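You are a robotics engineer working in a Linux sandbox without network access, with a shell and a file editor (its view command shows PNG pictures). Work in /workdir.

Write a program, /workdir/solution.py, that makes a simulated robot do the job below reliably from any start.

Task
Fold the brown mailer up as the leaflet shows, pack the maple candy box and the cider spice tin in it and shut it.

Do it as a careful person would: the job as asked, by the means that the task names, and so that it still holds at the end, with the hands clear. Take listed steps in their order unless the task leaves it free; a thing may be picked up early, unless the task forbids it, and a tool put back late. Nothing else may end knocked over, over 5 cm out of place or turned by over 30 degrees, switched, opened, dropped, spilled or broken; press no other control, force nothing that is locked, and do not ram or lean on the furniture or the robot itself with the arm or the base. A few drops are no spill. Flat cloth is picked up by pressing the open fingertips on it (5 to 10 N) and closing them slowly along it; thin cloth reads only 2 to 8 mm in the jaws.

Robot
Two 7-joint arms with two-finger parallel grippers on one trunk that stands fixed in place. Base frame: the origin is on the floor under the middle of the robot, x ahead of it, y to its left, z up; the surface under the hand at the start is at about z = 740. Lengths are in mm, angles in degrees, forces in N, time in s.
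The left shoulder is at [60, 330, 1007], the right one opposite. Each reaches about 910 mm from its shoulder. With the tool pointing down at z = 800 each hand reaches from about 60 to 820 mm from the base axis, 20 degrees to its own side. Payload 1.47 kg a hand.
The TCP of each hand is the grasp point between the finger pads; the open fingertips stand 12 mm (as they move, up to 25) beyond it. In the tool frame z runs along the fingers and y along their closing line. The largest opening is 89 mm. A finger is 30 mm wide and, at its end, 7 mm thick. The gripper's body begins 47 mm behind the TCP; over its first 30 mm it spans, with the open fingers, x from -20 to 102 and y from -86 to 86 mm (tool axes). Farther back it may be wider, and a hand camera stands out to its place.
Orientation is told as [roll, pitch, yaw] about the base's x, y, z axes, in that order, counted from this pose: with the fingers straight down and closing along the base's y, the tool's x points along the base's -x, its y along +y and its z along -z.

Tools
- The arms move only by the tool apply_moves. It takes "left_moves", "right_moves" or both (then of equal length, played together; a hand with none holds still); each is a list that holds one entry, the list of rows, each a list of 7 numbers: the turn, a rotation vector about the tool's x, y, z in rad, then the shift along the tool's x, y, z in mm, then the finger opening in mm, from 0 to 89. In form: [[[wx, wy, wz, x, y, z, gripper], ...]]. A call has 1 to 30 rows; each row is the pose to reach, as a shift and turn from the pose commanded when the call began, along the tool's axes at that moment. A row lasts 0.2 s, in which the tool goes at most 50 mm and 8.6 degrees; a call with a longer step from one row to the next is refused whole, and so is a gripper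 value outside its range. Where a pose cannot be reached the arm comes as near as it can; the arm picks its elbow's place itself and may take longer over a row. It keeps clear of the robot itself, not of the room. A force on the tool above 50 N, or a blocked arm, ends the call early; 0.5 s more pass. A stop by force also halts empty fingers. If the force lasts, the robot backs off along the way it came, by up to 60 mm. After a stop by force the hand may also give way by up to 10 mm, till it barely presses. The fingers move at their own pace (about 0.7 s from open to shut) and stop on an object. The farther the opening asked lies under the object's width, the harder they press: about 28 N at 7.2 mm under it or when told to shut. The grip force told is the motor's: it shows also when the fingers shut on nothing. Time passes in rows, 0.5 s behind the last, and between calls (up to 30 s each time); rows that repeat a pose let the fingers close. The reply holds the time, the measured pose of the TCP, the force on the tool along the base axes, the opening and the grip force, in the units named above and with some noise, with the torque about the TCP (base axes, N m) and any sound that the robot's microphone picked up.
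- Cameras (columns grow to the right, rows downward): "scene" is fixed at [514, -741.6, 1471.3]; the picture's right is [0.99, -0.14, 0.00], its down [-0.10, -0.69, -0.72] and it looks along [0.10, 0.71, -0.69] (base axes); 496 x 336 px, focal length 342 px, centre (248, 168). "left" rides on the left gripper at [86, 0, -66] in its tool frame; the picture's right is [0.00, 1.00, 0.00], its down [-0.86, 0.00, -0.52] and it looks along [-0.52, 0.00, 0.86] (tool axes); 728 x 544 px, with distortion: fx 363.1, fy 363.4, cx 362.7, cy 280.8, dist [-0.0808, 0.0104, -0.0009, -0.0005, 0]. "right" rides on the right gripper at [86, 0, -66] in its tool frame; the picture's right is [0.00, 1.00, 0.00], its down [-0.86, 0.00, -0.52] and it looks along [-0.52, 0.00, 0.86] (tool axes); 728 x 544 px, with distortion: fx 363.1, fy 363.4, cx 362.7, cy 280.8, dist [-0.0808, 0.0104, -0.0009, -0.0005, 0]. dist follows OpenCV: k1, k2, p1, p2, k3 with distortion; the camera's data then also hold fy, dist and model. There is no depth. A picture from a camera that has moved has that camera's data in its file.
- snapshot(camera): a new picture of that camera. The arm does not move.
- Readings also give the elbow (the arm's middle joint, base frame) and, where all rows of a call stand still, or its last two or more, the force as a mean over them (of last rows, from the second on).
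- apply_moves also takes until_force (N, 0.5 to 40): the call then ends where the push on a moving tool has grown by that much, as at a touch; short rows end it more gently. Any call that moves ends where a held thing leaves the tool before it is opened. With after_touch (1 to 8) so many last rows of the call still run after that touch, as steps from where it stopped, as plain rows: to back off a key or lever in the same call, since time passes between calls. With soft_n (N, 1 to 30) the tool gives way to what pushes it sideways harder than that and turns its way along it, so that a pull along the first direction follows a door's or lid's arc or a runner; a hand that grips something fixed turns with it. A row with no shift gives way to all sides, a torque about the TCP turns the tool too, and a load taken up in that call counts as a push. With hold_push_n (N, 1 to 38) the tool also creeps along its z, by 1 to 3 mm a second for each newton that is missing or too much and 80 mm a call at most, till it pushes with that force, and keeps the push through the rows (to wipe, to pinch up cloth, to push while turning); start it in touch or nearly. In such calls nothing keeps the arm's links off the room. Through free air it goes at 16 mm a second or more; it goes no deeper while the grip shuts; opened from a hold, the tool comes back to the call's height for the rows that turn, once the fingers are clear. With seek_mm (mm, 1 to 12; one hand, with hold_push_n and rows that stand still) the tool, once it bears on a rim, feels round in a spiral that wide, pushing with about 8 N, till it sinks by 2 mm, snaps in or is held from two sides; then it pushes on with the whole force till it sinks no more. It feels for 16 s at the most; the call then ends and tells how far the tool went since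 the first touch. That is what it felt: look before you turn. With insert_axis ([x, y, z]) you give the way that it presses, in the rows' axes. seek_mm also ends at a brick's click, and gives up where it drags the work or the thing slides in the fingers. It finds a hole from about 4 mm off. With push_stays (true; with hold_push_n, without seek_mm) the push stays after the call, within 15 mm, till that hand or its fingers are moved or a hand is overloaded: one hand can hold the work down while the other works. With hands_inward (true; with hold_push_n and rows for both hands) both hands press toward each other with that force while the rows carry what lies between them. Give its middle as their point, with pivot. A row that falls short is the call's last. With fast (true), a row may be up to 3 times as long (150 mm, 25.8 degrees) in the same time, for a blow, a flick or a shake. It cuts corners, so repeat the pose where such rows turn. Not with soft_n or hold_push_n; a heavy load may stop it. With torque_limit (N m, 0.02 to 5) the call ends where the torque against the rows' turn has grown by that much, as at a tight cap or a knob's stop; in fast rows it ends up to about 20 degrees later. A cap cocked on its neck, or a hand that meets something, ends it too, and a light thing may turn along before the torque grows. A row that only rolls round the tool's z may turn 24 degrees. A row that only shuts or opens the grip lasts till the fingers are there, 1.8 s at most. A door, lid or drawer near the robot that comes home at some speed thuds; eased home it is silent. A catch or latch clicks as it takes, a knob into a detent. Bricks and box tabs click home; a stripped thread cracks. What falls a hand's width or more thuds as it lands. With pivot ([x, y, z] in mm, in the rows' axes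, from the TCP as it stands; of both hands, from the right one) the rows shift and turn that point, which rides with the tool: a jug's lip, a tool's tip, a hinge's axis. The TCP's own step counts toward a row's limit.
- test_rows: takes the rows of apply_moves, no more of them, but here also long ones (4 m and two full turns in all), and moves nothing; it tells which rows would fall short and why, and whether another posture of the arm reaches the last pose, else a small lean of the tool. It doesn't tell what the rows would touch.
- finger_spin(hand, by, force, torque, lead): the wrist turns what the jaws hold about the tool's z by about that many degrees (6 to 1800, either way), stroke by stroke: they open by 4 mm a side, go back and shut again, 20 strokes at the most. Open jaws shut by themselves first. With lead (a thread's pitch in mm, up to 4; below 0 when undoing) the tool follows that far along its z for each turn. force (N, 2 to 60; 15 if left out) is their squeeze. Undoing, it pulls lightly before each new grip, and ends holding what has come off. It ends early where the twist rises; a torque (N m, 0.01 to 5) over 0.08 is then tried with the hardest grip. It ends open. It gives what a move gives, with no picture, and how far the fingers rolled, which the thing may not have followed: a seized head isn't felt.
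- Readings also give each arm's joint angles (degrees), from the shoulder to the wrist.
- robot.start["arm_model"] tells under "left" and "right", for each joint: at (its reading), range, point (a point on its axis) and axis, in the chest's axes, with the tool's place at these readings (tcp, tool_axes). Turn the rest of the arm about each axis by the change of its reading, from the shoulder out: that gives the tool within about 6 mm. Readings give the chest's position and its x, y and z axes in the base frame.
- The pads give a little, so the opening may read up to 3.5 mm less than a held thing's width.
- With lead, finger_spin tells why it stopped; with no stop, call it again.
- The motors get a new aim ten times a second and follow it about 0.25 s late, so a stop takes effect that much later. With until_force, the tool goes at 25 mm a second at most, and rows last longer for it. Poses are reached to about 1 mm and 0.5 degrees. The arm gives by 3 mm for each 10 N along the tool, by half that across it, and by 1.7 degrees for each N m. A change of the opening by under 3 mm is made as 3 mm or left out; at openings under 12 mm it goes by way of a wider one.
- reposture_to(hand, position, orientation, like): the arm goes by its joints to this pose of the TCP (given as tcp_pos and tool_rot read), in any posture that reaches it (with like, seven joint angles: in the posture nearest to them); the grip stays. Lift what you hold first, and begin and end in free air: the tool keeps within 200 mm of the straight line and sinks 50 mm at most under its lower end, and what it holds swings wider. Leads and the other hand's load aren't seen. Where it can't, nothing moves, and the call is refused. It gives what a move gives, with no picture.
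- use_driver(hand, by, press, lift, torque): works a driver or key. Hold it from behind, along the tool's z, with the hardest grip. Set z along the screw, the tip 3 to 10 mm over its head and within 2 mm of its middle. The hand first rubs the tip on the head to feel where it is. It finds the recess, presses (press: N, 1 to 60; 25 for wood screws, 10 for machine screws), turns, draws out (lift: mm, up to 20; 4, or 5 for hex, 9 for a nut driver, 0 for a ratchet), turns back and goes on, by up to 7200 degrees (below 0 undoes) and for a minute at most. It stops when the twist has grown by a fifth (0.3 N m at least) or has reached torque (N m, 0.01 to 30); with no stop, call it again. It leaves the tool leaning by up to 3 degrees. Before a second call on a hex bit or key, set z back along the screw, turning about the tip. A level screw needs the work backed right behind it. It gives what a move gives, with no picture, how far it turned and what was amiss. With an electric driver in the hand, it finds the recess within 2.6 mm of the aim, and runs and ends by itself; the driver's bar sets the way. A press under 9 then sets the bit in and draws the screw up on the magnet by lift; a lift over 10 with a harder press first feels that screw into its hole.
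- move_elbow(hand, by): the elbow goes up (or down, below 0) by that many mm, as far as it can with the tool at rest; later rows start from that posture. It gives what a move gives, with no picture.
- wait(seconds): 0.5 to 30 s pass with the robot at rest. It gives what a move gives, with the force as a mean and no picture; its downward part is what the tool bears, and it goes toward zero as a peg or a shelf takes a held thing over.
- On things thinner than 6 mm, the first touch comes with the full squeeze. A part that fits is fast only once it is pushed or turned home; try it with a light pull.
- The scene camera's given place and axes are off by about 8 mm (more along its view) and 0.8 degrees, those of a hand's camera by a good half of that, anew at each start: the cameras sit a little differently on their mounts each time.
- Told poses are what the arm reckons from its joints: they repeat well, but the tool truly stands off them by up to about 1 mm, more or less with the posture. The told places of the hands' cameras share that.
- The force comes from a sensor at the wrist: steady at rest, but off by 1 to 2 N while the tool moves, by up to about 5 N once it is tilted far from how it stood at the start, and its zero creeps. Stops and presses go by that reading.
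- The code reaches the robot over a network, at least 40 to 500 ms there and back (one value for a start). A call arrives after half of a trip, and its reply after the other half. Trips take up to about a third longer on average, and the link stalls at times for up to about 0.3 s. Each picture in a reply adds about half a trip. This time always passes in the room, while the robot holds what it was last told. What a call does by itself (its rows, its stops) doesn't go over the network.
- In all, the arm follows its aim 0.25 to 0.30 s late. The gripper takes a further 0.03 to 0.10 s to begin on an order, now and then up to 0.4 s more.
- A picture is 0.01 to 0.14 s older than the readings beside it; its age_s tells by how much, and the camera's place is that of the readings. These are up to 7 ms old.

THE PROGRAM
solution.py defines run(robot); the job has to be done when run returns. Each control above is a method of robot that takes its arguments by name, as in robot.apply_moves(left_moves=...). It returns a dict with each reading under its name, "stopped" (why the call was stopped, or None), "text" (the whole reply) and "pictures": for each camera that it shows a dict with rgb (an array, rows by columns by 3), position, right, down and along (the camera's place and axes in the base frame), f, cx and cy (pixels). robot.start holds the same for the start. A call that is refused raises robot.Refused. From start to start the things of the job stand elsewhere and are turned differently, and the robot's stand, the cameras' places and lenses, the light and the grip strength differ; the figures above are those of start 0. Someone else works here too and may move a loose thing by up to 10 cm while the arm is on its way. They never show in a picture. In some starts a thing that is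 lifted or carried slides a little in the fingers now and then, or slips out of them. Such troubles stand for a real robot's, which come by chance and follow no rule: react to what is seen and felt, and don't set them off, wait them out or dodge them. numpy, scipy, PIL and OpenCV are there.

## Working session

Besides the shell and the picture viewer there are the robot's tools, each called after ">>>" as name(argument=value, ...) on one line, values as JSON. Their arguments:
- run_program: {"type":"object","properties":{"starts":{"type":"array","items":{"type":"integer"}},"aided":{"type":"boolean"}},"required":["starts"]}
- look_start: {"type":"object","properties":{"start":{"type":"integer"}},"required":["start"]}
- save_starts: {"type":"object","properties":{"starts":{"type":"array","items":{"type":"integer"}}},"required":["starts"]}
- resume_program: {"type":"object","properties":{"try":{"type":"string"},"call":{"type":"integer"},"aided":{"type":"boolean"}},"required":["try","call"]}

Start 0 reads:
t: 0.0
left_tcp_pos: [385.1, 72.2, 1073.6]
left_tool_rot: [-0.1, -0.1, -0.1]
left_force: [0.0, 0.0, 0.0]
left_ft_torque: [0.0, 0.0, 0.0]
left_gripper_width: 88.8
left_grip_force: 0.0
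left_joint angles: [46.6, -12.7, -7.2, 112.7, -1.6, 79.8, -140.2]
left_elbow: [55.8, 344.0, 1304.0]
right_tcp_pos: [469.8, -286.9, 975.3]
right_tool_rot: [0.0, 0.0, -0.2]
right_force: [0.0, 0.0, 0.0]
right_ft_torque: [0.0, 0.0, 0.0]
right_gripper_width: 88.8
right_grip_force: 0.0
right_joint angles: [79.5, -29.2, -63.8, 126.1, -27.7, 70.2, -150.9]
right_elbow: [84.0, -459.0, 1274.0]
chest position: [0.0, 0.1, 1007.1]
chest axes: [[1.0, -0.0002, 0.0], [0.0002, 1.0, 0.0], [0.0, 0.0, 1.0]]
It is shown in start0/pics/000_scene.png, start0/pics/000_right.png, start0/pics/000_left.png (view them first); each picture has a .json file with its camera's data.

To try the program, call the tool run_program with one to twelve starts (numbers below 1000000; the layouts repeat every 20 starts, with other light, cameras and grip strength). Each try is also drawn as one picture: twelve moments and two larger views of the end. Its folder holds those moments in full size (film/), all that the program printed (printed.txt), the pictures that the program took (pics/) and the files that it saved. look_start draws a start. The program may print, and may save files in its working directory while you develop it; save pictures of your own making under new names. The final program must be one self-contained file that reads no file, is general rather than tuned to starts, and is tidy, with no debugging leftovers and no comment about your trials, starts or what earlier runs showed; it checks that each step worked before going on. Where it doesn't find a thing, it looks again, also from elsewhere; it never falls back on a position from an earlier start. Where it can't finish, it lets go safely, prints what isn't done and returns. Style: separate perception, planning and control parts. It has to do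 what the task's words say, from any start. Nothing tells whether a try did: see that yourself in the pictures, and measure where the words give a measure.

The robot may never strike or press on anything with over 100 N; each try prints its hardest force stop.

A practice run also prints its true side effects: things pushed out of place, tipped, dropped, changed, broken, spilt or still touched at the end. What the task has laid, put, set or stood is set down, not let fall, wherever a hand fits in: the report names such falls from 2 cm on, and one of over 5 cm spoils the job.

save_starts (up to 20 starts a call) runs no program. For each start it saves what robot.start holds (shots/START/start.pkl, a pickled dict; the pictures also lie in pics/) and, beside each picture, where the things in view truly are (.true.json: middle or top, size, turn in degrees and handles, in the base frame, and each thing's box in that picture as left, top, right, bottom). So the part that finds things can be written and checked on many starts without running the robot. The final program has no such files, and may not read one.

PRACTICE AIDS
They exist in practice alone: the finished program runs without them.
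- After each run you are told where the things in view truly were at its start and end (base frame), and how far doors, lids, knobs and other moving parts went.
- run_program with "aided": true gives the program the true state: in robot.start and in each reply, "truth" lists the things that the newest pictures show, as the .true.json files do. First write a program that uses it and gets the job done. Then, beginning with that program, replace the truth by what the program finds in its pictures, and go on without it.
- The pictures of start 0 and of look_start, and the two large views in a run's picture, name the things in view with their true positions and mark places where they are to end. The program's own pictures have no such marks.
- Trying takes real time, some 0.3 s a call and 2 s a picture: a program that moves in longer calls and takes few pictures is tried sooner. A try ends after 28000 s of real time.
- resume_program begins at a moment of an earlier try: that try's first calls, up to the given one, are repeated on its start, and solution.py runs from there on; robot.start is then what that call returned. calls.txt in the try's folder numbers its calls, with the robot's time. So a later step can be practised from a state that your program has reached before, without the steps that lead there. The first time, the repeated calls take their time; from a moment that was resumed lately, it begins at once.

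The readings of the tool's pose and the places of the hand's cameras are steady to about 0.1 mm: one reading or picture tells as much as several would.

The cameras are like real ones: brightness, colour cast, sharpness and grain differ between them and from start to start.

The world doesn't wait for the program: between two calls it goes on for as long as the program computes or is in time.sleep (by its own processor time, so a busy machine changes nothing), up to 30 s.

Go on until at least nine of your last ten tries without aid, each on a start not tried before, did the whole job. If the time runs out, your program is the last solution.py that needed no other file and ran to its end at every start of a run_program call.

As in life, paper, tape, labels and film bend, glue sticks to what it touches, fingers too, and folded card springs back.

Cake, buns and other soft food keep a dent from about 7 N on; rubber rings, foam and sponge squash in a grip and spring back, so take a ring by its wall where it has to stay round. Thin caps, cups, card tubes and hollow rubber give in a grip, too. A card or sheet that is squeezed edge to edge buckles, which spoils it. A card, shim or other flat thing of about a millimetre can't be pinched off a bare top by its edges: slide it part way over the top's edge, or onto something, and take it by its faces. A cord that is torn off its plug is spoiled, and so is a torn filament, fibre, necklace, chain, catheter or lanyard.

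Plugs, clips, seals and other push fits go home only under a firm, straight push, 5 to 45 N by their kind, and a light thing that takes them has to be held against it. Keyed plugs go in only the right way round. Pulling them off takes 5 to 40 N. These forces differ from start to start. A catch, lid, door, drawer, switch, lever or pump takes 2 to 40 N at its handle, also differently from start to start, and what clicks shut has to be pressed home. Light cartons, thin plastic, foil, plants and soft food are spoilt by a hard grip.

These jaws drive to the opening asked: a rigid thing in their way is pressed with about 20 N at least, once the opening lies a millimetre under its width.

```bash
cd /workdir; ls -laR . | head -50; nproc; free -g; python3 -c "import cv2, scipy, numpy; print(cv2.__version__, scipy.__version__, numpy.__version__)"; pip list 2>/dev/null
```

```text
.:
total 16
drwxr-xr-x  4 agent agent 4096 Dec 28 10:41 .
drwxr-xr-x 22 root  root  4096 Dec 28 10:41 ..
drwxr-xr-x  2 agent agent 4096 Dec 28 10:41 pics
drwxr-xr-x  3 agent agent 4096 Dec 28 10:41 start0

./pics:
total 8
drwxr-xr-x 2 agent agent 4096 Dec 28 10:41 .
drwxr-xr-x 4 agent agent 4096 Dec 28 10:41 ..

./start0:
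total 12
drwxr-xr-x 3 agent agent 4096 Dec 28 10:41 .
drwxr-xr-x 4 agent agent 4096 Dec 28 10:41 ..
drwxr-xr-x 2 agent agent 4096 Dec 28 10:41 pics

./start0/pics:
total 1468
drwxr-xr-x 2 agent agent   4096 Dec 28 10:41 .
drwxr-xr-x 3 agent agent   4096 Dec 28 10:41 ..
-rw-r--r-- 1 agent agent    274 Jan  1  1970 000_left.json
-rw-r--r-- 1 agent agent 614815 Jan  1  1970 000_left.png
-rw-r--r-- 1 agent agent    276 Jan  1  1970 000_right.json
-rw-r--r-- 1 agent agent 574250 Jan  1  1970 000_right.png
-rw-r--r-- 1 agent agent    196 Jan  1  1970 000_scene.json
-rw-r--r-- 1 agent agent 284843 Jan  1  1970 000_scene.png
2
               total        used        free      shared  buff/cache   available
Mem:               3           0           3           0           0           3
Swap:              0           0           0
4.12.0 1.16.1 2.3.5
```

View /workdir/start0/pics/000_scene.png

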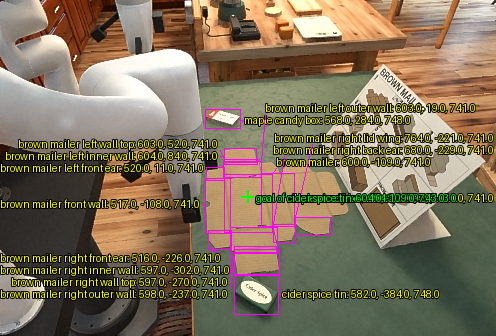

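View /workdir/start0/pics/000_right.png

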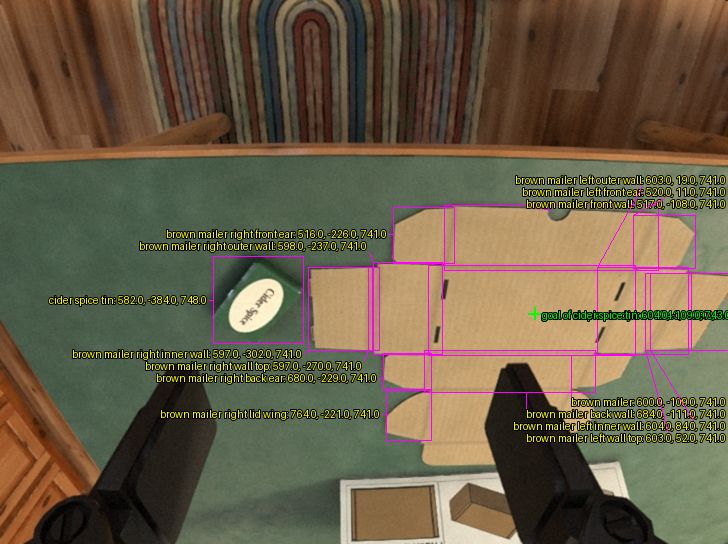

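View /workdir/start0/pics/000_left.png

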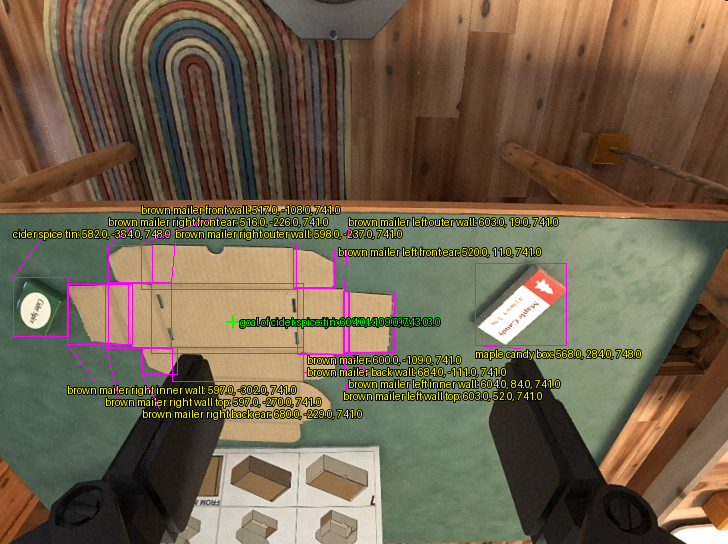

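>>> save_starts(starts=[0,1,2,3,4,5,6,7,8,9,10,11,12,13,14,15,16,17,18,19])

```text
shots/0: start.pkl, pics/000_scene.true.json, pics/000_right.true.json, pics/000_left.true.json
shots/1: start.pkl, pics/000_scene.true.json, pics/000_right.true.json, pics/000_left.true.json
shots/2: start.pkl, pics/000_scene.true.json, pics/000_right.true.json, pics/000_left.true.json
shots/3: start.pkl, pics/000_scene.true.json, pics/000_right.true.json, pics/000_left.true.json
shots/4: start.pkl, pics/000_scene.true.json, pics/000_right.true.json, pics/000_left.true.json
shots/5: start.pkl, pics/000_scene.true.json, pics/000_right.true.json, pics/000_left.true.json
shots/6: start.pkl, pics/000_scene.true.json, pics/000_right.true.json, pics/000_left.true.json
shots/7: start.pkl, pics/000_scene.true.json, pics/000_right.true.json, pics/000_left.true.json
shots/8: start.pkl, pics/000_scene.true.json, pics/000_right.true.json, pics/000_left.true.json
shots/9: start.pkl, pics/000_scene.true.json, pics/000_right.true.json, pics/000_left.true.json
shots/10: start.pkl, pics/000_scene.true.json, pics/000_right.true.json, pics/000_left.true.json
shots/11: start.pkl, pics/000_scene.true.json, pics/000_right.true.json, pics/000_left.true.json
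shots/12: start.pkl, pics/000_scene.true.json, pics/000_right.true.json, pics/000_left.true.json
shots/13: start.pkl, pics/000_scene.true.json, pics/000_right.true.json, pics/000_left.true.json
shots/14: start.pkl, pics/000_scene.true.json, pics/000_right.true.json, pics/000_left.true.json
shots/15: start.pkl, pics/000_scene.true.json, pics/000_right.true.json, pics/000_left.true.json
shots/16: start.pkl, pics/000_scene.true.json, pics/000_right.true.json, pics/000_left.true.json
shots/17: start.pkl, pics/000_scene.true.json, pics/000_right.true.json, pics/000_left.true.json
shots/18: start.pkl, pics/000_scene.true.json, pics/000_right.true.json, pics/000_left.true.json
shots/19: start.pkl, pics/000_scene.true.json, pics/000_right.true.json, pics/000_left.true.json
```

```bash
cd /workdir; cat start0/pics/*.json; ls shots shots/0 shots/0/pics
```

```text
{"position": [298.4, 72.7, 1140.7], "right": [0.0033, 1.0, -0.0028], "down": [0.8551, -0.0014, 0.5184], "along": [0.5184, -0.0041, -0.8551], "f": 363.1, "cx": 362.7, "cy": 280.8, "fy": 363.4, "dist": [-0.0808, 0.0104, -0.0009, -0.0005, 0], "model": "radial", "age_s": 0.041}{"position": [382.6, -286.8, 1041.7], "right": [0.0046, 1.0, -0.0012], "down": [0.8562, -0.0034, 0.5167], "along": [0.5167, -0.0034, -0.8562], "f": 363.1, "cx": 362.7, "cy": 280.8, "fy": 363.4, "dist": [-0.0808, 0.0104, -0.0009, -0.0005, 0], "model": "radial", "age_s": 0.029}{"position": [514.0, -741.6, 1471.3], "right": [0.9898, -0.1421, 0.0], "down": [-0.0986, -0.6866, -0.7203], "along": [0.1024, 0.713, -0.6937], "f": 341.5, "cx": 248.0, "cy": 168.0, "age_s": 0.077}shots:
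0
1
10
11
12
13
14
15
16
17
18
19
2
3
4
5
6
7
8
9

shots/0:
pics
start.pkl

shots/0/pics:
000_left.json
000_left.png
000_left.true.json
000_right.json
000_right.png
000_right.true.json
000_scene.json
000_scene.png
000_scene.true.json
```

```bash
cd /workdir; cat shots/0/pics/000_left.true.json; echo; python3 -c "
import pickle
d=pickle.load(open('shots/0/start.pkl','rb'))
for k,v in d.items():
    if k=='pictures':
        for c,p in v.items(): print(c,{kk:(vv.shape if kk=='rgb' else vv) for kk,vv in p.items()})
    else: print(k,v)
"
python3 -c "
from PIL import Image
W=Image.new('RGB',(496*4,336*5))
for i in range(20):
    W.paste(Image.open(f'shots/{i}/pics/000_scene.png'),(496*(i%4),336*(i//4)))
W.save('pics/all_scene.png')
"
```

```text
{"time_s": 0.0, "things": [{"name": "brown mailer", "centre": [600.0, -109.0, 741.0], "size": [196.0, 108.0, 3.0], "yaw": -91.0, "tilt": 0, "foot_top_z": [740.0, 743.0], "box": [151, 283, 303, 353]}, {"name": "maple candy box", "centre": [568.0, 284.0, 748.0], "size": [110.0, 55.0, 16.0], "yaw": -34.0, "tilt": 0, "foot_top_z": [740.0, 756.0], "box": [475, 263, 566, 345]}, {"name": "brown mailer inside", "top": [604.0, -109.0, 743.0], "size": [152.0, 81.0], "yaw": -91.0}, {"name": "cider spice tin", "centre": [582.0, -384.0, 748.0], "size": [85.0, 52.0, 16.0], "yaw": -41.0, "tilt": 0, "foot_top_z": [740.0, 756.0], "box": [13, 277, 68, 336]}, {"name": "brown mailer right front ear", "centre": [516.0, -226.0, 741.0], "handles": [[520.0, -245.0, 741.0]], "moves": "turns", "axis": [-1.0, 0.02, 0.0], "pivot": [514.0, -203.0, 741.0], "now": -0.0, "shut_open": [90.0, 0.0], "box": [108, 245, 152, 283]}, {"name": "brown mailer right inner wall", "centre": [597.0, -302.0, 741.0], "handles": [[596.0, -324.0, 741.0]], "moves": "turns", "axis":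 [-1.0, 0.02, 0.0], "pivot": [597.0, -273.0, 741.0], "now": 0.0, "shut_open": [90.0, 0.0], "box": [67, 284, 128, 344]}, {"name": "brown mailer right wall top", "centre": [597.0, -270.0, 741.0], "moves": "turns", "axis": [-1.0, 0.02, 0.0], "pivot": [597.0, -266.0, 741.0], "now": 0.0, "shut_open": [90.0, 0.0], "box": [105, 284, 132, 344]}, {"name": "brown mailer right outer wall", "centre": [598.0, -237.0, 741.0], "moves": "turns", "axis": [-1.0, 0.02, 0.0], "pivot": [598.0, -207.0, 741.0], "now": -0.0, "shut_open": [90.0, 0.0], "box": [108, 282, 171, 348]}, {"name": "brown mailer front wall", "centre": [517.0, -108.0, 741.0], "moves": "turns", "axis": [0.02, 1.0, 0.0], "pivot": [546.0, -108.0, 741.0], "now": 0.0, "shut_open": [90.0, 0.0], "box": [141, 243, 296, 289]}, {"name": "brown mailer right back ear", "centre": [680.0, -229.0, 741.0], "handles": [[676.0, -248.0, 741.0]], "moves": "turns", "axis": [-1.0, 0.02, 0.0], "pivot": [683.0, -206.0, 741.0], "now": 0.0, "shut_open": [90.0, 0.0], "box": [142, 347, 177, 374]}, {"name": "brown mailer back wall", "centre": [684.0, -111.0, 741.0], "moves": "turns", "axis": [-0.02, -1.0, 0.0], "pivot": [654.0, -110.0, 741.0], "now": -0.0, "shut_open": [90.0, 0.0], "box": [172, 347, 303, 381]}, {"name": "brown mailer left front ear", "centre": [520.0, 11.0, 741.0], "handles": [[525.0, 29.0, 741.0]], "moves": "turns", "axis": [1.0, -0.02, 0.0], "pivot": [518.0, -13.0, 741.0], "now": -0.0, "shut_open": [90.0, 0.0], "box": [293, 249, 334, 288]}, {"name": "brown mailer right lid wing", "centre": [764.0, -221.0, 741.0], "handles": [[775.0, -242.0, 741.0]], "moves": "turns", "axis": [-1.0, 0.02, 0.0], "pivot": [762.0, -199.0, 741.0], "now": 0.0, "shut_open": [90.0, 0.0]}, {"name": "brown mailer left inner wall", "centre": [604.0, 84.0, 741.0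], "handles": [[604.0, 105.0, 741.0]], "moves": "turns", "axis": [1.0, -0.02, 0.0], "pivot": [603.0, 55.0, 741.0], "now": 0.0, "shut_open": [90.0, 0.0], "box": [348, 291, 394, 352]}, {"name": "brown mailer left wall top", "centre": [603.0, 52.0, 741.0], "moves": "turns", "axis": [1.0, -0.02, 0.0], "pivot": [603.0, 48.0, 741.0], "now": 0.0, "shut_open": [90.0, 0.0], "box": [343, 291, 349, 352]}, {"name": "brown mailer left outer wall", "centre": [603.0, 19.0, 741.0], "moves": "turns", "axis": [1.0, -0.02, 0.0], "pivot": [602.0, -11.0, 741.0], "now": -0.0, "shut_open": [90.0, 0.0], "box": [297, 287, 344, 354]}]}
stopped None
text t: 0.0
left_tcp_pos: [385.1, 72.2, 1073.6]
left_tool_rot: [-0.1, -0.1, -0.1]
left_force: [0.0, 0.0, 0.0]
left_ft_torque: [0.0, 0.0, 0.0]
left_gripper_width: 88.8
left_grip_force: 0.0
left_joint angles: [46.6, -12.7, -7.2, 112.7, -1.6, 79.8, -140.2]
left_elbow: [55.8, 344.0, 1304.0]
right_tcp_pos: [469.8, -286.9, 975.3]
right_tool_rot: [0.0, 0.0, -0.2]
right_force: [0.0, 0.0, 0.0]
right_ft_torque: [0.0, 0.0, 0.0]
right_gripper_width: 88.8
right_grip_force: 0.0
right_joint angles: [79.5, -29.2, -63.8, 126.1, -27.7, 70.2, -150.9]
right_elbow: [84.0, -459.0, 1274.0]
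chest position: [0.0, 0.1, 1007.1]
chest axes: [[1.0, -0.0002, 0.0], [0.0002, 1.0, 0.0], [0.0, 0.0, 1.0]]
t 0.0
left_tcp_pos [385.1, 72.2, 1073.6]
left_tool_rot [-0.1, -0.1, -0.1]
left_force [0.0, 0.0, 0.0]
left_ft_torque [0.0, 0.0, 0.0]
left_gripper_width 88.8
left_grip_force 0.0
left_joint angles [46.6, -12.7, -7.2, 112.7, -1.6, 79.8, -140.2]
left_elbow [55.8, 344.0, 1304.0]
right_tcp_pos [469.8, -286.9, 975.3]
right_tool_rot [0.0, 0.0, -0.2]
right_force [0.0, 0.0, 0.0]
right_ft_torque [0.0, 0.0, 0.0]
right_gripper_width 88.8
right_grip_force 0.0
right_joint angles [79.5, -29.2, -63.8, 126.1, -27.7, 70.2, -150.9]
right_elbow [84.0, -459.0, 1274.0]
chest position [0.0, 0.1, 1007.1]
chest axes [[1.0, -0.0002, 0.0], [0.0002, 1.0, 0.0], [0.0, 0.0, 1.0]]
scene {'position': array([ 514. , -741.6, 1471.3]), 'right': array([ 0.9898, -0.1421,  0.    ]), 'down': array([-0.0986, -0.6866, -0.7203]), 'along': array([ 0.1024,  0.713 , -0.6937]), 'f': 341.5, 'cx': 248.0, 'cy': 168.0, 'age_s': 0.077, 'rgb': (336, 496, 3)}
right {'position': array([ 382.6, -286.8, 1041.7]), 'right': array([ 0.0046,  1.    , -0.0012]), 'down': array([ 0.8562, -0.0034,  0.5167]), 'along': array([ 0.5167, -0.0034, -0.8562]), 'f': 363.1, 'cx': 362.7, 'cy': 280.8, 'fy': 363.4, 'dist': array([-0.0808,  0.0104, -0.0009, -0.0005,  0.    ]), 'model': 'radial', 'age_s': 0.029, 'rgb': (544, 728, 3)}
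left {'position': array([ 298.4,   72.7, 1140.7]), 'right': array([ 0.0033,  1.    , -0.0028]), 'down': array([ 0.8551, -0.0014,  0.5184]), 'along': array([ 0.5184, -0.0041, -0.8551]), 'f': 363.1, 'cx': 362.7, 'cy': 280.8, 'fy': 363.4, 'dist': array([-0.0808,  0.0104, -0.0009, -0.0005,  0.    ]), 'model': 'radial', 'age_s': 0.041, 'rgb': (544, 728, 3)}
arm_model {'left': {'at': [46.6, -12.68, -7.23, 112.7, -1.59, 79.79, -140.22], 'range': [[-175.0, 175.0], [-116.0, 118.0], [-175.0, 175.0], [-3.0, 181.0], [-175.0, 175.0], [-95.0, 178.0], [-175.0, 175.0]], 'point': [[60.0, 330.0, 0.0], [60.0, 330.0, 0.0], [15.8, 376.7, 285.9], [55.5, 344.4, 297.3], [326.3, 121.4, 313.4], [326.3, 121.4, 313.4], [384.8, 72.6, 216.5]], 'axis': [[0.0, 0.0, -1.0], [0.7265, 0.6871, 0.0], [0.1509, -0.1595, -0.9756], [0.6365, 0.7708, -0.0276], [-0.756, 0.6305, 0.1756], [0.6405, 0.768, -0.0003], [-0.0011, 0.0013, 1.0]], 'slides': [False, False, False, False, False, False, False], 'tcp': [384.9, 72.4, 66.8], 'tool_axes': [[-1.0, 0.0009, -0.0011], [0.0009, 1.0, -0.0013], [0.0011, -0.0013, -1.0]]}, 'right': {'at': [79.46, -29.23, -63.84, 126.06, -27.74, 70.18, -150.9], 'range': [[-175.0, 175.0], [-116.0, 118.0], [-175.0, 175.0], [-3.0, 181.0], [-175.0, 175.0], [-95.0, 178.0], [-175.0, 175.0]], 'point': [[60.0, -330.0, 0.0], [60.0, -330.0, 0.0], [33.8, -470.7, 255.7], [83.8, -459.4, 267.0], [403.5, -323.7, 215.2], [403.5, -323.7, 215.2], [470.0, -286.9, 118.1]], 'axis': [[0.0, 0.0, 1.0], [-0.9831, 0.183, 0.0], [-0.0893, -0.4801, 0.8727], [-0.2901, 0.8507, 0.4383], [0.8229, 0.4556, -0.3396], [-0.4842, 0.875, 0.0006], [-0.0009, 0.0002, -1.0]], 'slides': [False, False, False, False, False, False, False], 'tcp': [469.8, -286.9, -31.7], 'tool_axes': [[-1.0, 0.0024, 0.0009], [0.0024, 1.0, 0.0002], [-0.0009,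 0.0002, -1.0]]}}
```

View /workdir/pics/all_scene.png

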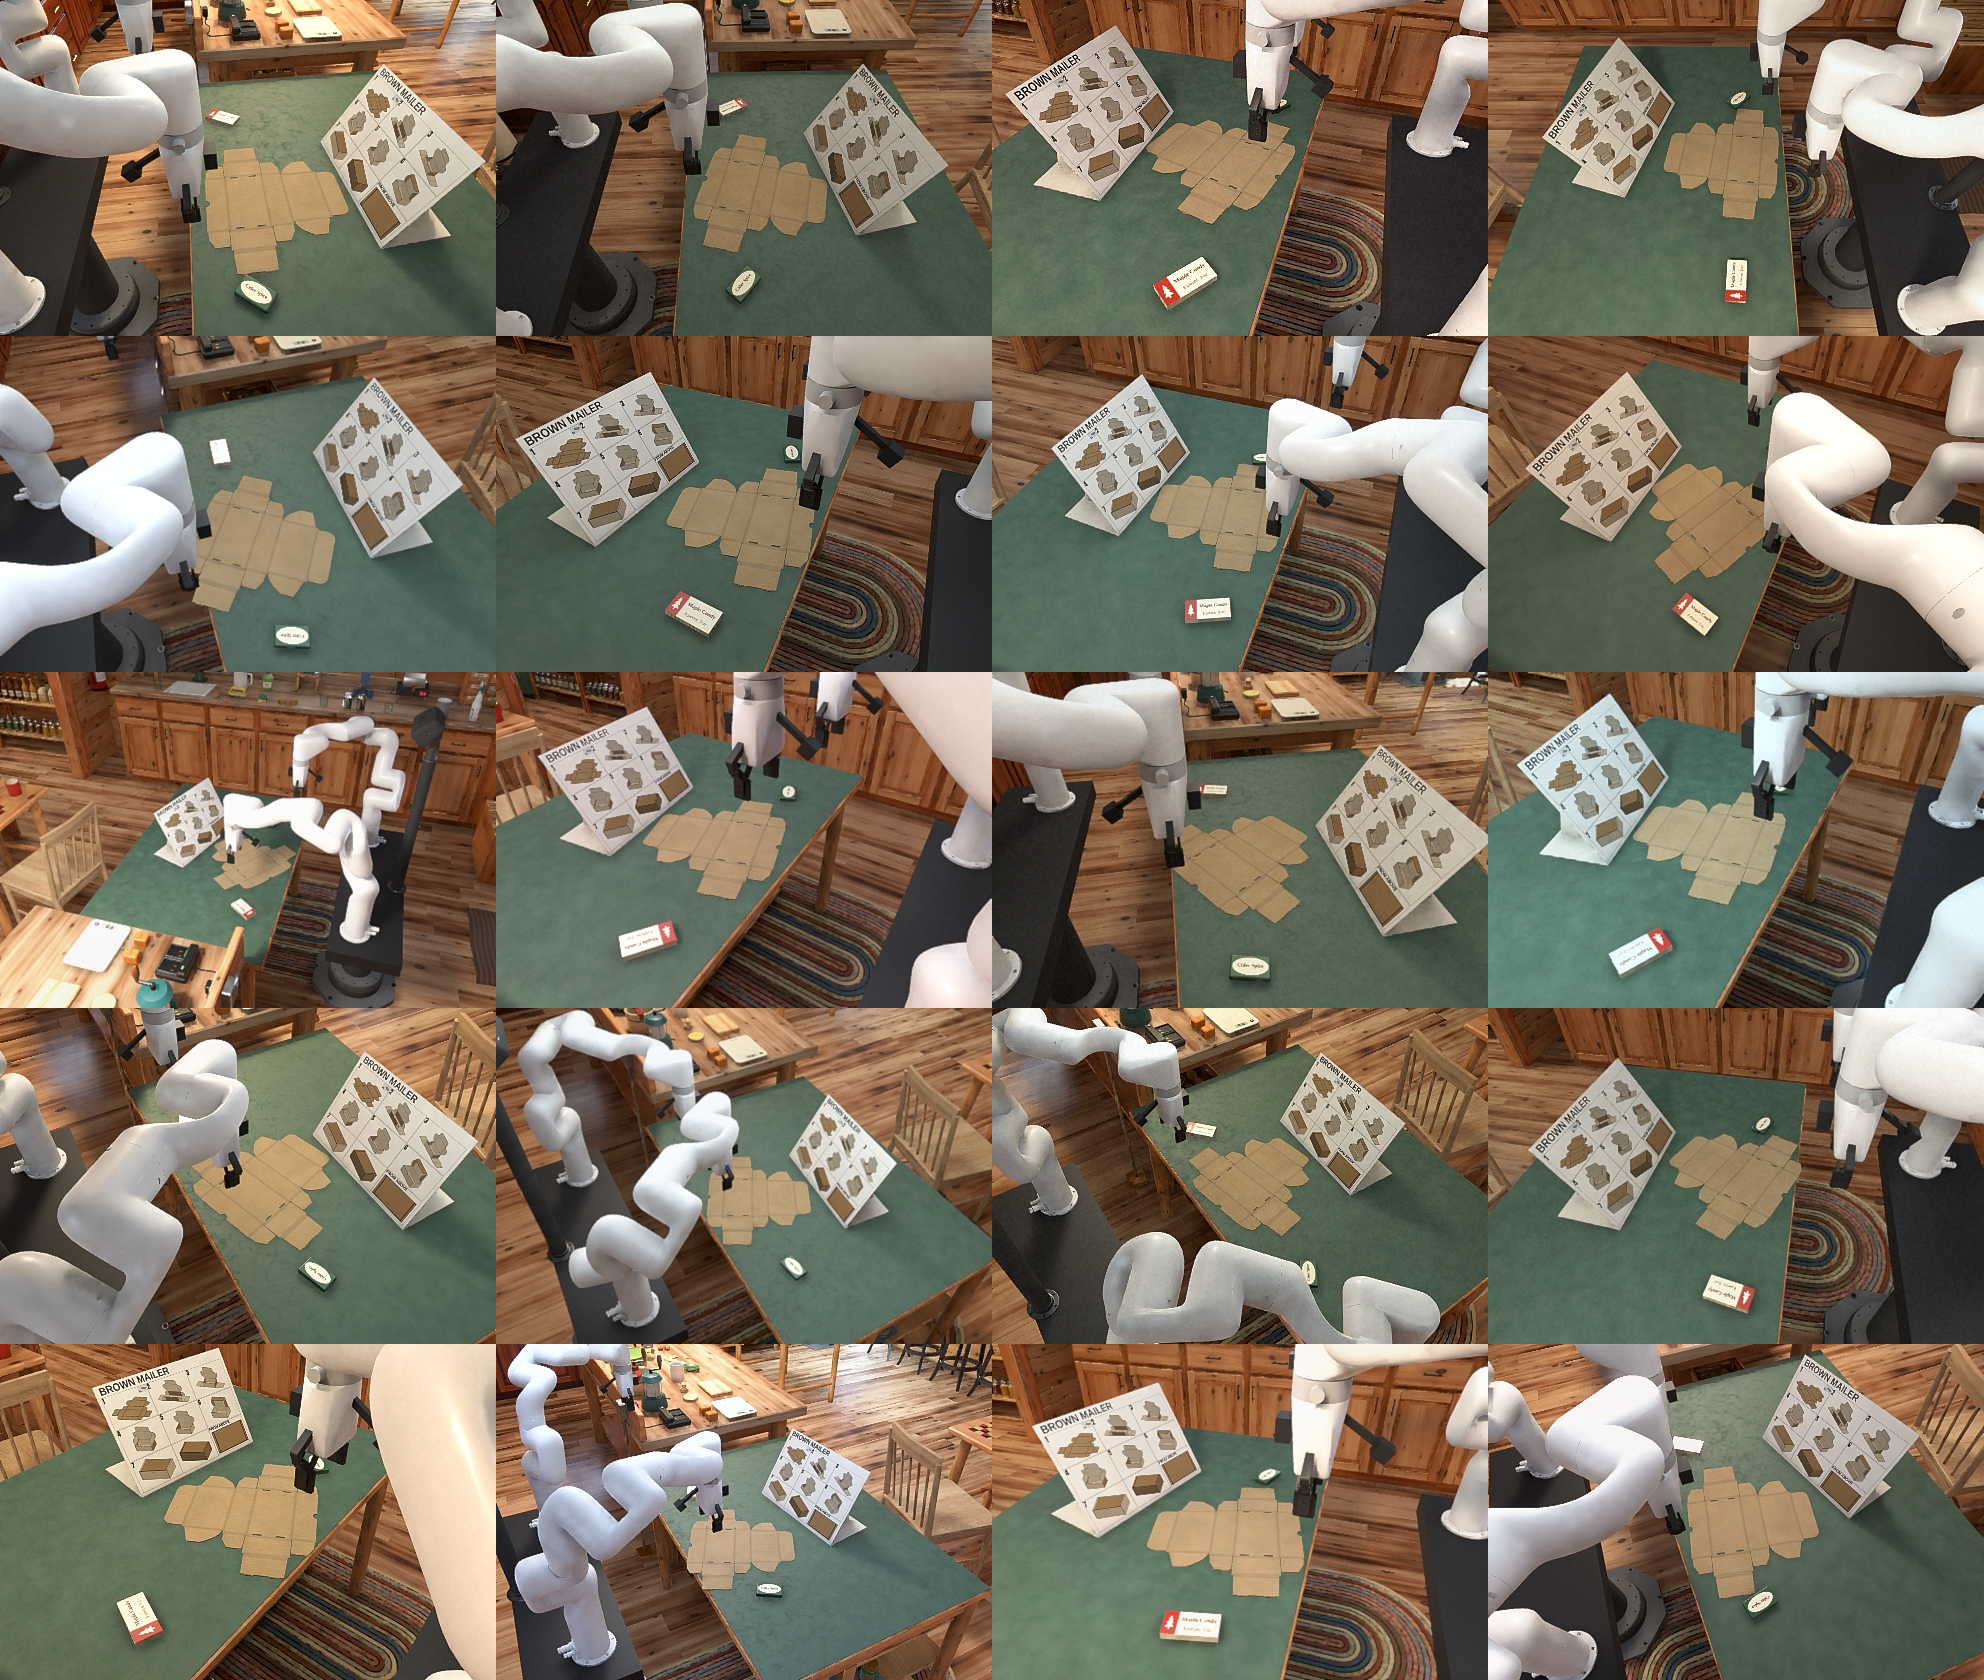

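```bash
cd /workdir; python3 -c "
import json,pickle
for i in range(20):
    T={}
    for c in ['scene','left','right']:
        for t in json.load(open(f'shots/{i}/pics/000_{c}.true.json'))['things']: T[t['name']]=t
    d=pickle.load(open(f'shots/{i}/start.pkl','rb'))
    print(i,[(n[:9],T[n]['centre'],T[n]['yaw'],T[n]['size']) for n in ['brown mailer','maple candy box','cider spice tin'] if n in T], d['left_tcp_pos'],d['right_tcp_pos'],d['chest position'])
    if i==0 or i==1:
        for n,t in T.items(): print('   ',{k:v for k,v in t.items() if k!='box'})
names=set()
for i in range(20):
    for c in ['scene','left','right']:
        for t in json.load(open(f'shots/{i}/pics/000_{c}.true.json'))['things']: names.add(t['name'])
print(names)
"
```

```text
0 [('brown mai', [600.0, -109.0, 741.0], -91.0, [196.0, 108.0, 3.0]), ('maple can', [568.0, 284.0, 748.0], -34.0, [110.0, 55.0, 16.0]), ('cider spi', [582.0, -384.0, 748.0], -41.0, [85.0, 52.0, 16.0])] [385.1, 72.2, 1073.6] [469.8, -286.9, 975.3] [0.0, 0.1, 1007.1]
    {'name': 'brown mailer', 'centre': [600.0, -109.0, 741.0], 'size': [196.0, 108.0, 3.0], 'yaw': -91.0, 'tilt': 0, 'foot_top_z': [740.0, 743.0]}
    {'name': 'maple candy box', 'centre': [568.0, 284.0, 748.0], 'size': [110.0, 55.0, 16.0], 'yaw': -34.0, 'tilt': 0, 'foot_top_z': [740.0, 756.0]}
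    {'name': 'brown mailer inside', 'top': [604.0, -109.0, 743.0], 'size': [152.0, 81.0], 'yaw': -91.0}
    {'name': 'cider spice tin', 'centre': [582.0, -384.0, 748.0], 'size': [85.0, 52.0, 16.0], 'yaw': -41.0, 'tilt': 0, 'foot_top_z': [740.0, 756.0]}
    {'name': 'brown mailer right front ear', 'centre': [516.0, -226.0, 741.0], 'handles': [[520.0, -245.0, 741.0]], 'moves': 'turns', 'axis': [-1.0, 0.02, 0.0], 'pivot': [514.0, -203.0, 741.0], 'now': -0.0, 'shut_open': [90.0, 0.0]}
    {'name': 'brown mailer right inner wall', 'centre': [597.0, -302.0, 741.0], 'handles': [[596.0, -324.0, 741.0]], 'moves': 'turns', 'axis': [-1.0, 0.02, 0.0], 'pivot': [597.0, -273.0, 741.0], 'now': 0.0, 'shut_open': [90.0, 0.0]}
    {'name': 'brown mailer right wall top', 'centre': [597.0, -270.0, 741.0], 'moves': 'turns', 'axis': [-1.0, 0.02, 0.0], 'pivot': [597.0, -266.0, 741.0], 'now': 0.0, 'shut_open': [90.0, 0.0]}
    {'name': 'brown mailer right outer wall', 'centre': [598.0, -237.0, 741.0], 'moves': 'turns', 'axis': [-1.0, 0.02, 0.0], 'pivot': [598.0, -207.0, 741.0], 'now': -0.0, 'shut_open': [90.0, 0.0]}
    {'name': 'brown mailer front wall', 'centre': [517.0, -108.0, 741.0], 'moves': 'turns', 'axis': [0.02, 1.0, 0.0], 'pivot': [546.0, -108.0, 741.0], 'now': 0.0, 'shut_open': [90.0, 0.0]}
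    {'name': 'brown mailer right back ear', 'centre': [680.0, -229.0, 741.0], 'handles': [[676.0, -248.0, 741.0]], 'moves': 'turns', 'axis': [-1.0, 0.02, 0.0], 'pivot': [683.0, -206.0, 741.0], 'now': 0.0, 'shut_open': [90.0, 0.0]}
    {'name': 'brown mailer back wall', 'centre': [684.0, -111.0, 741.0], 'moves': 'turns', 'axis': [-0.02, -1.0, 0.0], 'pivot': [654.0, -110.0, 741.0], 'now': -0.0, 'shut_open': [90.0, 0.0]}
    {'name': 'brown mailer left front ear', 'centre': [520.0, 11.0, 741.0], 'handles': [[525.0, 29.0, 741.0]], 'moves': 'turns', 'axis': [1.0, -0.02, 0.0], 'pivot': [518.0, -13.0, 741.0], 'now': -0.0, 'shut_open': [90.0, 0.0]}
    {'name': 'brown mailer right lid wing', 'centre': [764.0, -221.0, 741.0], 'handles': [[775.0, -242.0, 741.0]], 'moves': 'turns', 'axis': [-1.0, 0.02, 0.0], 'pivot': [762.0, -199.0, 741.0], 'now': 0.0, 'shut_open': [90.0, 0.0]}
    {'name': 'brown mailer left inner wall', 'centre': [604.0, 84.0, 741.0], 'handles': [[604.0, 105.0, 741.0]], 'moves': 'turns', 'axis': [1.0, -0.02, 0.0], 'pivot': [603.0, 55.0, 741.0], 'now': 0.0, 'shut_open': [90.0, 0.0]}
    {'name': 'brown mailer left wall top', 'centre': [603.0, 52.0, 741.0], 'moves': 'turns', 'axis': [1.0, -0.02, 0.0], 'pivot': [603.0, 48.0, 741.0], 'now': 0.0, 'shut_open': [90.0, 0.0]}
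    {'name': 'brown mailer left outer wall', 'centre': [603.0, 19.0, 741.0], 'moves': 'turns', 'axis': [1.0, -0.02, 0.0], 'pivot': [602.0, -11.0, 741.0], 'now': -0.0, 'shut_open': [90.0, 0.0]}
1 [('brown mai', [609.0, 87.0, 741.0], -105.0, [196.0, 108.0, 3.0]), ('maple can', [596.0, 456.0, 748.0], -149.0, [110.0, 55.0, 16.0]), ('cider spi', [608.0, -227.0, 748.0], 48.0, [85.0, 52.0, 16.0])] [406.1, 221.7, 1082.7] [511.5, -77.8, 1076.0] [-0.1, 0.0, 1007.0]
    {'name': 'brown mailer', 'centre': [609.0, 87.0, 741.0], 'size': [196.0, 108.0, 3.0], 'yaw': -105.0, 'tilt': 0, 'foot_top_z': [740.0, 743.0]}
    {'name': 'maple candy box', 'centre': [596.0, 456.0, 748.0], 'size': [110.0, 55.0, 16.0], 'yaw': -149.0, 'tilt': 0, 'foot_top_z': [740.0, 756.0]}
    {'name': 'brown mailer inside', 'top': [612.0, 86.0, 743.0], 'size': [152.0, 81.0], 'yaw': -105.0}
    {'name': 'cider spice tin', 'centre': [608.0, -227.0, 748.0], 'size': [85.0, 52.0, 16.0], 'yaw': 48.0, 'tilt': 0, 'foot_top_z': [740.0, 756.0]}
    {'name': 'brown mailer right inner wall', 'centre': [557.0, -99.0, 741.0], 'handles': [[551.0, -119.0, 741.0]], 'moves': 'turns', 'axis': [-0.96, 0.27, 0.0], 'pivot': [565.0, -71.0, 741.0], 'now': 0.0, 'shut_open': [90.0, 0.0]}
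    {'name': 'brown mailer right wall top', 'centre': [566.0, -68.0, 741.0], 'moves': 'turns', 'axis': [-0.96, 0.27, 0.0], 'pivot': [567.0, -64.0, 741.0], 'now': 0.0, 'shut_open': [90.0, 0.0]}
    {'name': 'brown mailer right front ear', 'centre': [498.0, -5.0, 741.0], 'handles': [[497.0, -24.0, 741.0]], 'moves': 'turns', 'axis': [-0.96, 0.27, 0.0], 'pivot': [502.0, 18.0, 741.0], 'now': -0.0, 'shut_open': [90.0, 0.0]}
    {'name': 'brown mailer right outer wall', 'centre': [575.0, -36.0, 741.0], 'moves': 'turns', 'axis': [-0.96, 0.27, 0.0], 'pivot': [582.0, -7.0, 741.0], 'now': -0.0, 'shut_open': [90.0, 0.0]}
    {'name': 'brown mailer right back ear', 'centre': [656.0, -49.0, 741.0], 'handles': [[648.0, -65.0, 741.0]], 'moves': 'turns', 'axis': [-0.96, 0.27, 0.0], 'pivot': [665.0, -27.0, 741.0], 'now': 0.0, 'shut_open': [90.0, 0.0]}
    {'name': 'brown mailer left front ear', 'centre': [561.0, 224.0, 741.0], 'handles': [[570.0, 240.0, 741.0]], 'moves': 'turns', 'axis': [0.96, -0.27, 0.0], 'pivot': [553.0, 201.0, 741.0], 'now': -0.0, 'shut_open': [90.0, 0.0]}
    {'name': 'brown mailer front wall', 'centre': [528.0, 110.0, 741.0], 'moves': 'turns', 'axis': [0.27, 0.96, 0.0], 'pivot': [557.0, 102.0, 741.0], 'now': 0.0, 'shut_open': [90.0, 0.0]}
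    {'name': 'brown mailer back wall', 'centre': [689.0, 65.0, 741.0], 'moves': 'turns', 'axis': [-0.27, -0.96, 0.0], 'pivot': [661.0, 73.0, 741.0], 'now': -0.0, 'shut_open': [90.0, 0.0]}
    {'name': 'brown mailer right lid wing', 'centre': [740.0, -62.0, 741.0], 'handles': [[745.0, -84.0, 741.0]], 'moves': 'turns', 'axis': [-0.96, 0.27, 0.0], 'pivot': [743.0, -40.0, 741.0], 'now': 0.0, 'shut_open': [90.0, 0.0]}
    {'name': 'brown mailer left outer wall', 'centre': [643.0, 211.0, 741.0], 'moves': 'turns', 'axis': [0.96, -0.27, 0.0], 'pivot': [635.0, 182.0, 741.0], 'now': -0.0, 'shut_open': [90.0, 0.0]}
    {'name': 'brown mailer left wall top', 'centre': [651.0, 242.0, 741.0], 'moves': 'turns', 'axis': [0.96, -0.27, 0.0], 'pivot': [651.0, 239.0, 741.0], 'now': 0.0, 'shut_open': [90.0, 0.0]}
    {'name': 'brown mailer left inner wall', 'centre': [660.0, 274.0, 741.0], 'handles': [[666.0, 294.0, 741.0]], 'moves': 'turns', 'axis': [0.96, -0.27, 0.0], 'pivot': [652.0, 246.0, 741.0], 'now': 0.0, 'shut_open': [90.0, 0.0]}
2 [('brown mai', [551.0, -70.0, 741.0], -101.0, [196.0, 108.0, 3.0]), ('maple can', [539.0, 315.0, 748.0], -125.0, [110.0, 55.0, 16.0]), ('cider spi', [528.0, -388.0, 748.0], -126.0, [85.0, 52.0, 16.0])] [448.4, 114.9, 1016.2] [483.7, -259.7, 972.9] [0.0, 0.0, 1006.9]
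3 [('brown mai', [528.0, -148.0, 741.0], -96.0, [196.0, 108.0, 3.0]), ('maple can', [554.0, 262.0, 748.0], -92.0, [110.0, 55.0, 16.0]), ('cider spi', [552.0, -414.0, 748.0], -131.0, [85.0, 52.0, 16.0])] [387.7, 56.5, 1072.7] [466.6, -272.1, 984.4] [-0.1, 0.0, 1006.9]
4 [('brown mai', [568.0, 8.0, 741.0], -124.0, [196.0, 108.0, 3.0]), ('maple can', [605.0, 337.0, 748.0], 84.0, [110.0, 55.0, 16.0]), ('cider spi', [612.0, -307.0, 748.0], 161.0, [85.0, 52.0, 16.0])] [348.3, 608.2, 1021.6] [416.9, -199.9, 1036.3] [0.1, -0.1, 1007.0]
5 [('brown mai', [575.0, -37.0, 741.0], -79.0, [196.0, 108.0, 3.0]), ('maple can', [621.0, 294.0, 748.0], 175.0, [110.0, 55.0, 16.0]), ('cider spi', [617.0, -342.0, 748.0], 114.0, [85.0, 52.0, 16.0])] [433.4, 163.0, 1064.9] [513.5, -198.3, 991.3] [0.0, -0.1, 1007.0]
6 [('brown mai', [594.0, -68.0, 741.0], -80.0, [196.0, 108.0, 3.0]), ('maple can', [563.0, 291.0, 748.0], -156.0, [110.0, 55.0, 16.0]), ('cider spi', [605.0, -324.0, 748.0], 19.0, [85.0, 52.0, 16.0])] [437.1, 152.4, 987.1] [389.8, -248.4, 1080.9] [0.0, 0.1, 1007.0]
7 [('brown mai', [581.0, -79.0, 741.0], -113.0, [196.0, 108.0, 3.0]), ('maple can', [533.0, 194.0, 748.0], 167.0, [110.0, 55.0, 16.0]), ('cider spi', [530.0, -454.0, 748.0], 59.0, [85.0, 52.0, 16.0])] [387.8, 50.6, 1077.3] [569.6, -323.7, 996.8] [-0.1, 0.0, 1007.1]
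8 [('brown mai', [570.0, 29.0, 741.0], -128.0, [196.0, 108.0, 3.0]), ('maple can', [546.0, 337.0, 748.0], -35.0, [110.0, 55.0, 16.0]), ('cider spi', [575.0, -349.0, 748.0], 69.0, [85.0, 52.0, 16.0])] [604.1, 271.8, 996.4] [421.5, -191.2, 1069.7] [-0.1, 0.0, 1006.8]
9 [('brown mai', [606.0, -49.0, 741.0], -72.0, [196.0, 108.0, 3.0]), ('maple can', [577.0, 345.0, 748.0], 55.0, [110.0, 55.0, 16.0]), ('cider spi', [612.0, -355.0, 748.0], -67.0, [85.0, 52.0, 16.0])] [441.8, 138.2, 1062.7] [430.3, -172.1, 1049.2] [0.1, -0.0, 1007.2]
10 [('brown mai', [592.0, -94.0, 741.0], -56.0, [196.0, 108.0, 3.0]), ('maple can', [598.0, 295.0, 748.0], -13.0, [110.0, 55.0, 16.0]), ('cider spi', [593.0, -410.0, 748.0], -14.0, [85.0, 52.0, 16.0])] [440.2, 142.8, 1015.1] [469.4, -281.8, 999.8] [-0.0, -0.1, 1007.0]
11 [('brown mai', [565.0, 42.0, 741.0], -81.0, [196.0, 108.0, 3.0]), ('maple can', [577.0, 441.0, 748.0], 62.0, [110.0, 55.0, 16.0]), ('cider spi', [552.0, -243.0, 748.0], -71.0, [85.0, 52.0, 16.0])] [386.3, 256.0, 1063.6] [443.4, -134.2, 1046.6] [0.2, -0.0, 1007.1]
12 [('brown mai', [558.0, -71.0, 741.0], -72.0, [196.0, 108.0, 3.0]), ('maple can', [517.0, 299.0, 748.0], 71.0, [110.0, 55.0, 16.0]), ('cider spi', [580.0, -377.0, 748.0], 109.0, [85.0, 52.0, 16.0])] [435.6, 156.3, 1069.4] [413.2, -208.2, 1075.1] [-0.2, 0.1, 1006.9]
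13 [('brown mai', [548.0, -69.0, 741.0], -119.0, [196.0, 108.0, 3.0]), ('maple can', [586.0, 233.0, 748.0], 72.0, [110.0, 55.0, 16.0]), ('cider spi', [558.0, -439.0, 748.0], -82.0, [85.0, 52.0, 16.0])] [446.7, 122.8, 1000.5] [402.7, -227.2, 1065.9] [0.1, 0.0, 1007.1]
14 [('brown mai', [599.0, 40.0, 741.0], -78.0, [196.0, 108.0, 3.0]), ('maple can', [619.0, 353.0, 748.0], -48.0, [110.0, 55.0, 16.0]), ('cider spi', [581.0, -337.0, 748.0], 55.0, [85.0, 52.0, 16.0])] [430.2, 170.1, 1009.1] [453.6, -663.8, 1001.9] [0.0, -0.2, 1007.0]
15 [('brown mai', [574.0, -158.0, 741.0], -111.0, [196.0, 108.0, 3.0]), ('maple can', [567.0, 209.0, 748.0], -8.0, [110.0, 55.0, 16.0]), ('cider spi', [578.0, -422.0, 748.0], 72.0, [85.0, 52.0, 16.0])] [384.8, 72.6, 1081.2] [387.3, -253.3, 1075.7] [-0.0, 0.2, 1007.1]
16 [('brown mai', [597.0, -83.0, 741.0], -61.0, [196.0, 108.0, 3.0]), ('maple can', [608.0, 353.0, 748.0], -21.0, [110.0, 55.0, 16.0]), ('cider spi', [622.0, -337.0, 748.0], 140.0, [85.0, 52.0, 16.0])] [371.4, 124.1, 1077.3] [331.5, -624.7, 1018.4] [-0.1, -0.1, 1007.0]
17 [('brown mai', [573.0, -84.0, 741.0], -117.0, [196.0, 108.0, 3.0]), ('maple can', [619.0, 282.0, 748.0], 65.0, [110.0, 55.0, 16.0]), ('cider spi', [621.0, -367.0, 748.0], -32.0, [85.0, 52.0, 16.0])] [475.8, 636.9, 1036.2] [481.2, -233.2, 997.7] [0.0, 0.2, 1007.0]
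18 [('brown mai', [586.0, -135.0, 741.0], -76.0, [196.0, 108.0, 3.0]), ('maple can', [630.0, 198.0, 748.0], -168.0, [110.0, 55.0, 16.0]), ('cider spi', [626.0, -420.0, 748.0], -109.0, [85.0, 52.0, 16.0])] [443.5, 132.7, 1044.0] [512.5, -345.9, 1021.4] [-0.0, -0.1, 1007.0]
19 [('brown mai', [547.0, -119.0, 741.0], -103.0, [196.0, 108.0, 3.0]), ('maple can', [527.0, 227.0, 748.0], 145.0, [110.0, 55.0, 16.0]), ('cider spi', [549.0, -376.0, 748.0], -167.0, [85.0, 52.0, 16.0])] [452.1, 97.6, 984.5] [406.8, -220.0, 1073.5] [-0.1, -0.1, 1007.0]
{'brown mailer tuck flap', 'brown mailer left front ear', 'brown mailer left outer wall', 'brown mailer inside', 'battery charger', 'brown mailer lid', 'brown mailer right lid wing', 'brown mailer left lid wing', 'brown mailer front wall', 'cider spice tin', 'brown mailer right outer wall', 'brown mailer right front ear', 'brown mailer right wall top', 'brown mailer left inner wall', 'brown mailer left wall top', 'brown mailer right back ear', 'brown mailer back wall', 'brown mailer left back ear', 'brown mailer', 'maple candy box', 'brown mailer right inner wall'}
```

>>> look_start(start=5)

```text
t: 0.0
left_tcp_pos: [433.4, 163.0, 1064.9]
left_tool_rot: [0.0, 0.0, 0.0]
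left_force: [0.0, 0.0, 0.0]
left_ft_torque: [0.0, 0.0, 0.0]
left_gripper_width: 88.8
left_grip_force: 0.0
left_joint angles: [39.7, -14.1, -13.7, 115.1, -3.4, 78.6, -152.9]
left_elbow: [51.0, 352.9, 1304.0]
right_tcp_pos: [513.5, -198.3, 991.3]
right_tool_rot: [0.0, -0.1, -0.1]
right_force: [0.0, 0.0, 0.0]
right_ft_torque: [0.0, 0.0, 0.0]
right_gripper_width: 88.8
right_grip_force: 0.1
right_joint angles: [-68.6, 25.0, 96.0, 112.1, -26.2, 72.4, -143.6]
right_elbow: [152.0, -422.0, 1275.0]
chest position: [0.0, -0.1, 1007.0]
chest axes: [[1.0, -0.0002, 0.0], [0.0002, 1.0, 0.0], [0.0, 0.0, 1.0]]
pictures: runs/002_start5/pics/000_scene.png, runs/002_start5/pics/000_right.png, runs/002_start5/pics/000_left.png
```

View /workdir/runs/002_start5/pics/000_scene.png

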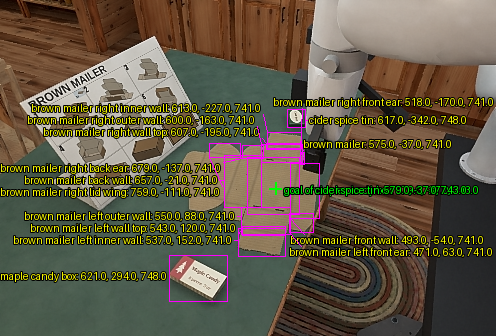

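```bash
cd /workdir; ls -R runs; python3 -c "
from PIL import Image
W=Image.new('RGB',(728*3,544*2))
for k,i in enumerate([1,4,10]):
    W.paste(Image.open(f'shots/{i}/pics/000_left.png'),(728*k,0))
    W.paste(Image.open(f'shots/{i}/pics/000_right.png'),(728*k,544))
W.save('pics/a.png')
"
python3 -c "
import json,pickle
for i in range(20):
    T={}
    for c in ['scene','left','right']:
        for t in json.load(open(f'/workdir/shots/{i}/pics/000_{c}.true.json'))['things']: T[t['name']]=t
    print(i,[ (n) for n in T if 'tuck' in n or 'lid' in n or 'battery' in n])
    if 'brown mailer tuck flap' in T and 'brown mailer lid' in T:
        for n,t in T.items(): 
            if 'lid' in n or 'tuck' in n or n=='brown mailer': print('   ',{k:v for k,v in t.items() if k!='box'})
"
```

```text
runs:
002_start5

runs/002_start5:
pics

runs/002_start5/pics:
000_left.json
000_left.png
000_right.json
000_right.png
000_scene.json
000_scene.png
0 ['brown mailer right lid wing']
1 ['brown mailer right lid wing']
2 ['brown mailer right lid wing']
3 ['brown mailer right lid wing', 'brown mailer lid']
4 ['brown mailer right lid wing', 'battery charger', 'brown mailer lid']
5 ['brown mailer right lid wing']
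6 ['brown mailer left lid wing']
7 ['brown mailer right lid wing', 'brown mailer lid', 'brown mailer tuck flap']
    {'name': 'brown mailer', 'centre': [581.0, -79.0, 741.0], 'size': [196.0, 108.0, 3.0], 'yaw': -113.0, 'tilt': 0, 'foot_top_z': [740.0, 743.0]}
    {'name': 'brown mailer right lid wing', 'centre': [691.0, -244.0, 741.0], 'handles': [[693.0, -267.0, 741.0]], 'moves': 'turns', 'axis': [-0.92, 0.39, 0.0], 'pivot': [698.0, -223.0, 741.0], 'now': 0.0, 'shut_open': [90.0, 0.0]}
    {'name': 'brown mailer lid', 'centre': [733.0, -144.0, 741.0], 'moves': 'turns', 'axis': [-0.39, -0.92, 0.0], 'pivot': [685.0, -123.0, 741.0], 'now': -0.0, 'shut_open': [90.0, 0.0]}
    {'name': 'brown mailer tuck flap', 'centre': [805.0, -175.0, 741.0], 'handles': [[822.0, -182.0, 741.0]], 'moves': 'turns', 'axis': [-0.39, -0.92, 0.0], 'pivot': [781.0, -164.0, 741.0], 'now': -0.0, 'shut_open': [90.0, 0.0]}
8 []
9 []
10 ['brown mailer left lid wing']
11 []
12 ['brown mailer left lid wing']
13 []
14 ['brown mailer left lid wing', 'brown mailer lid']
15 []
16 []
17 ['battery charger', 'brown mailer right lid wing', 'brown mailer lid']
18 []
19 []
```

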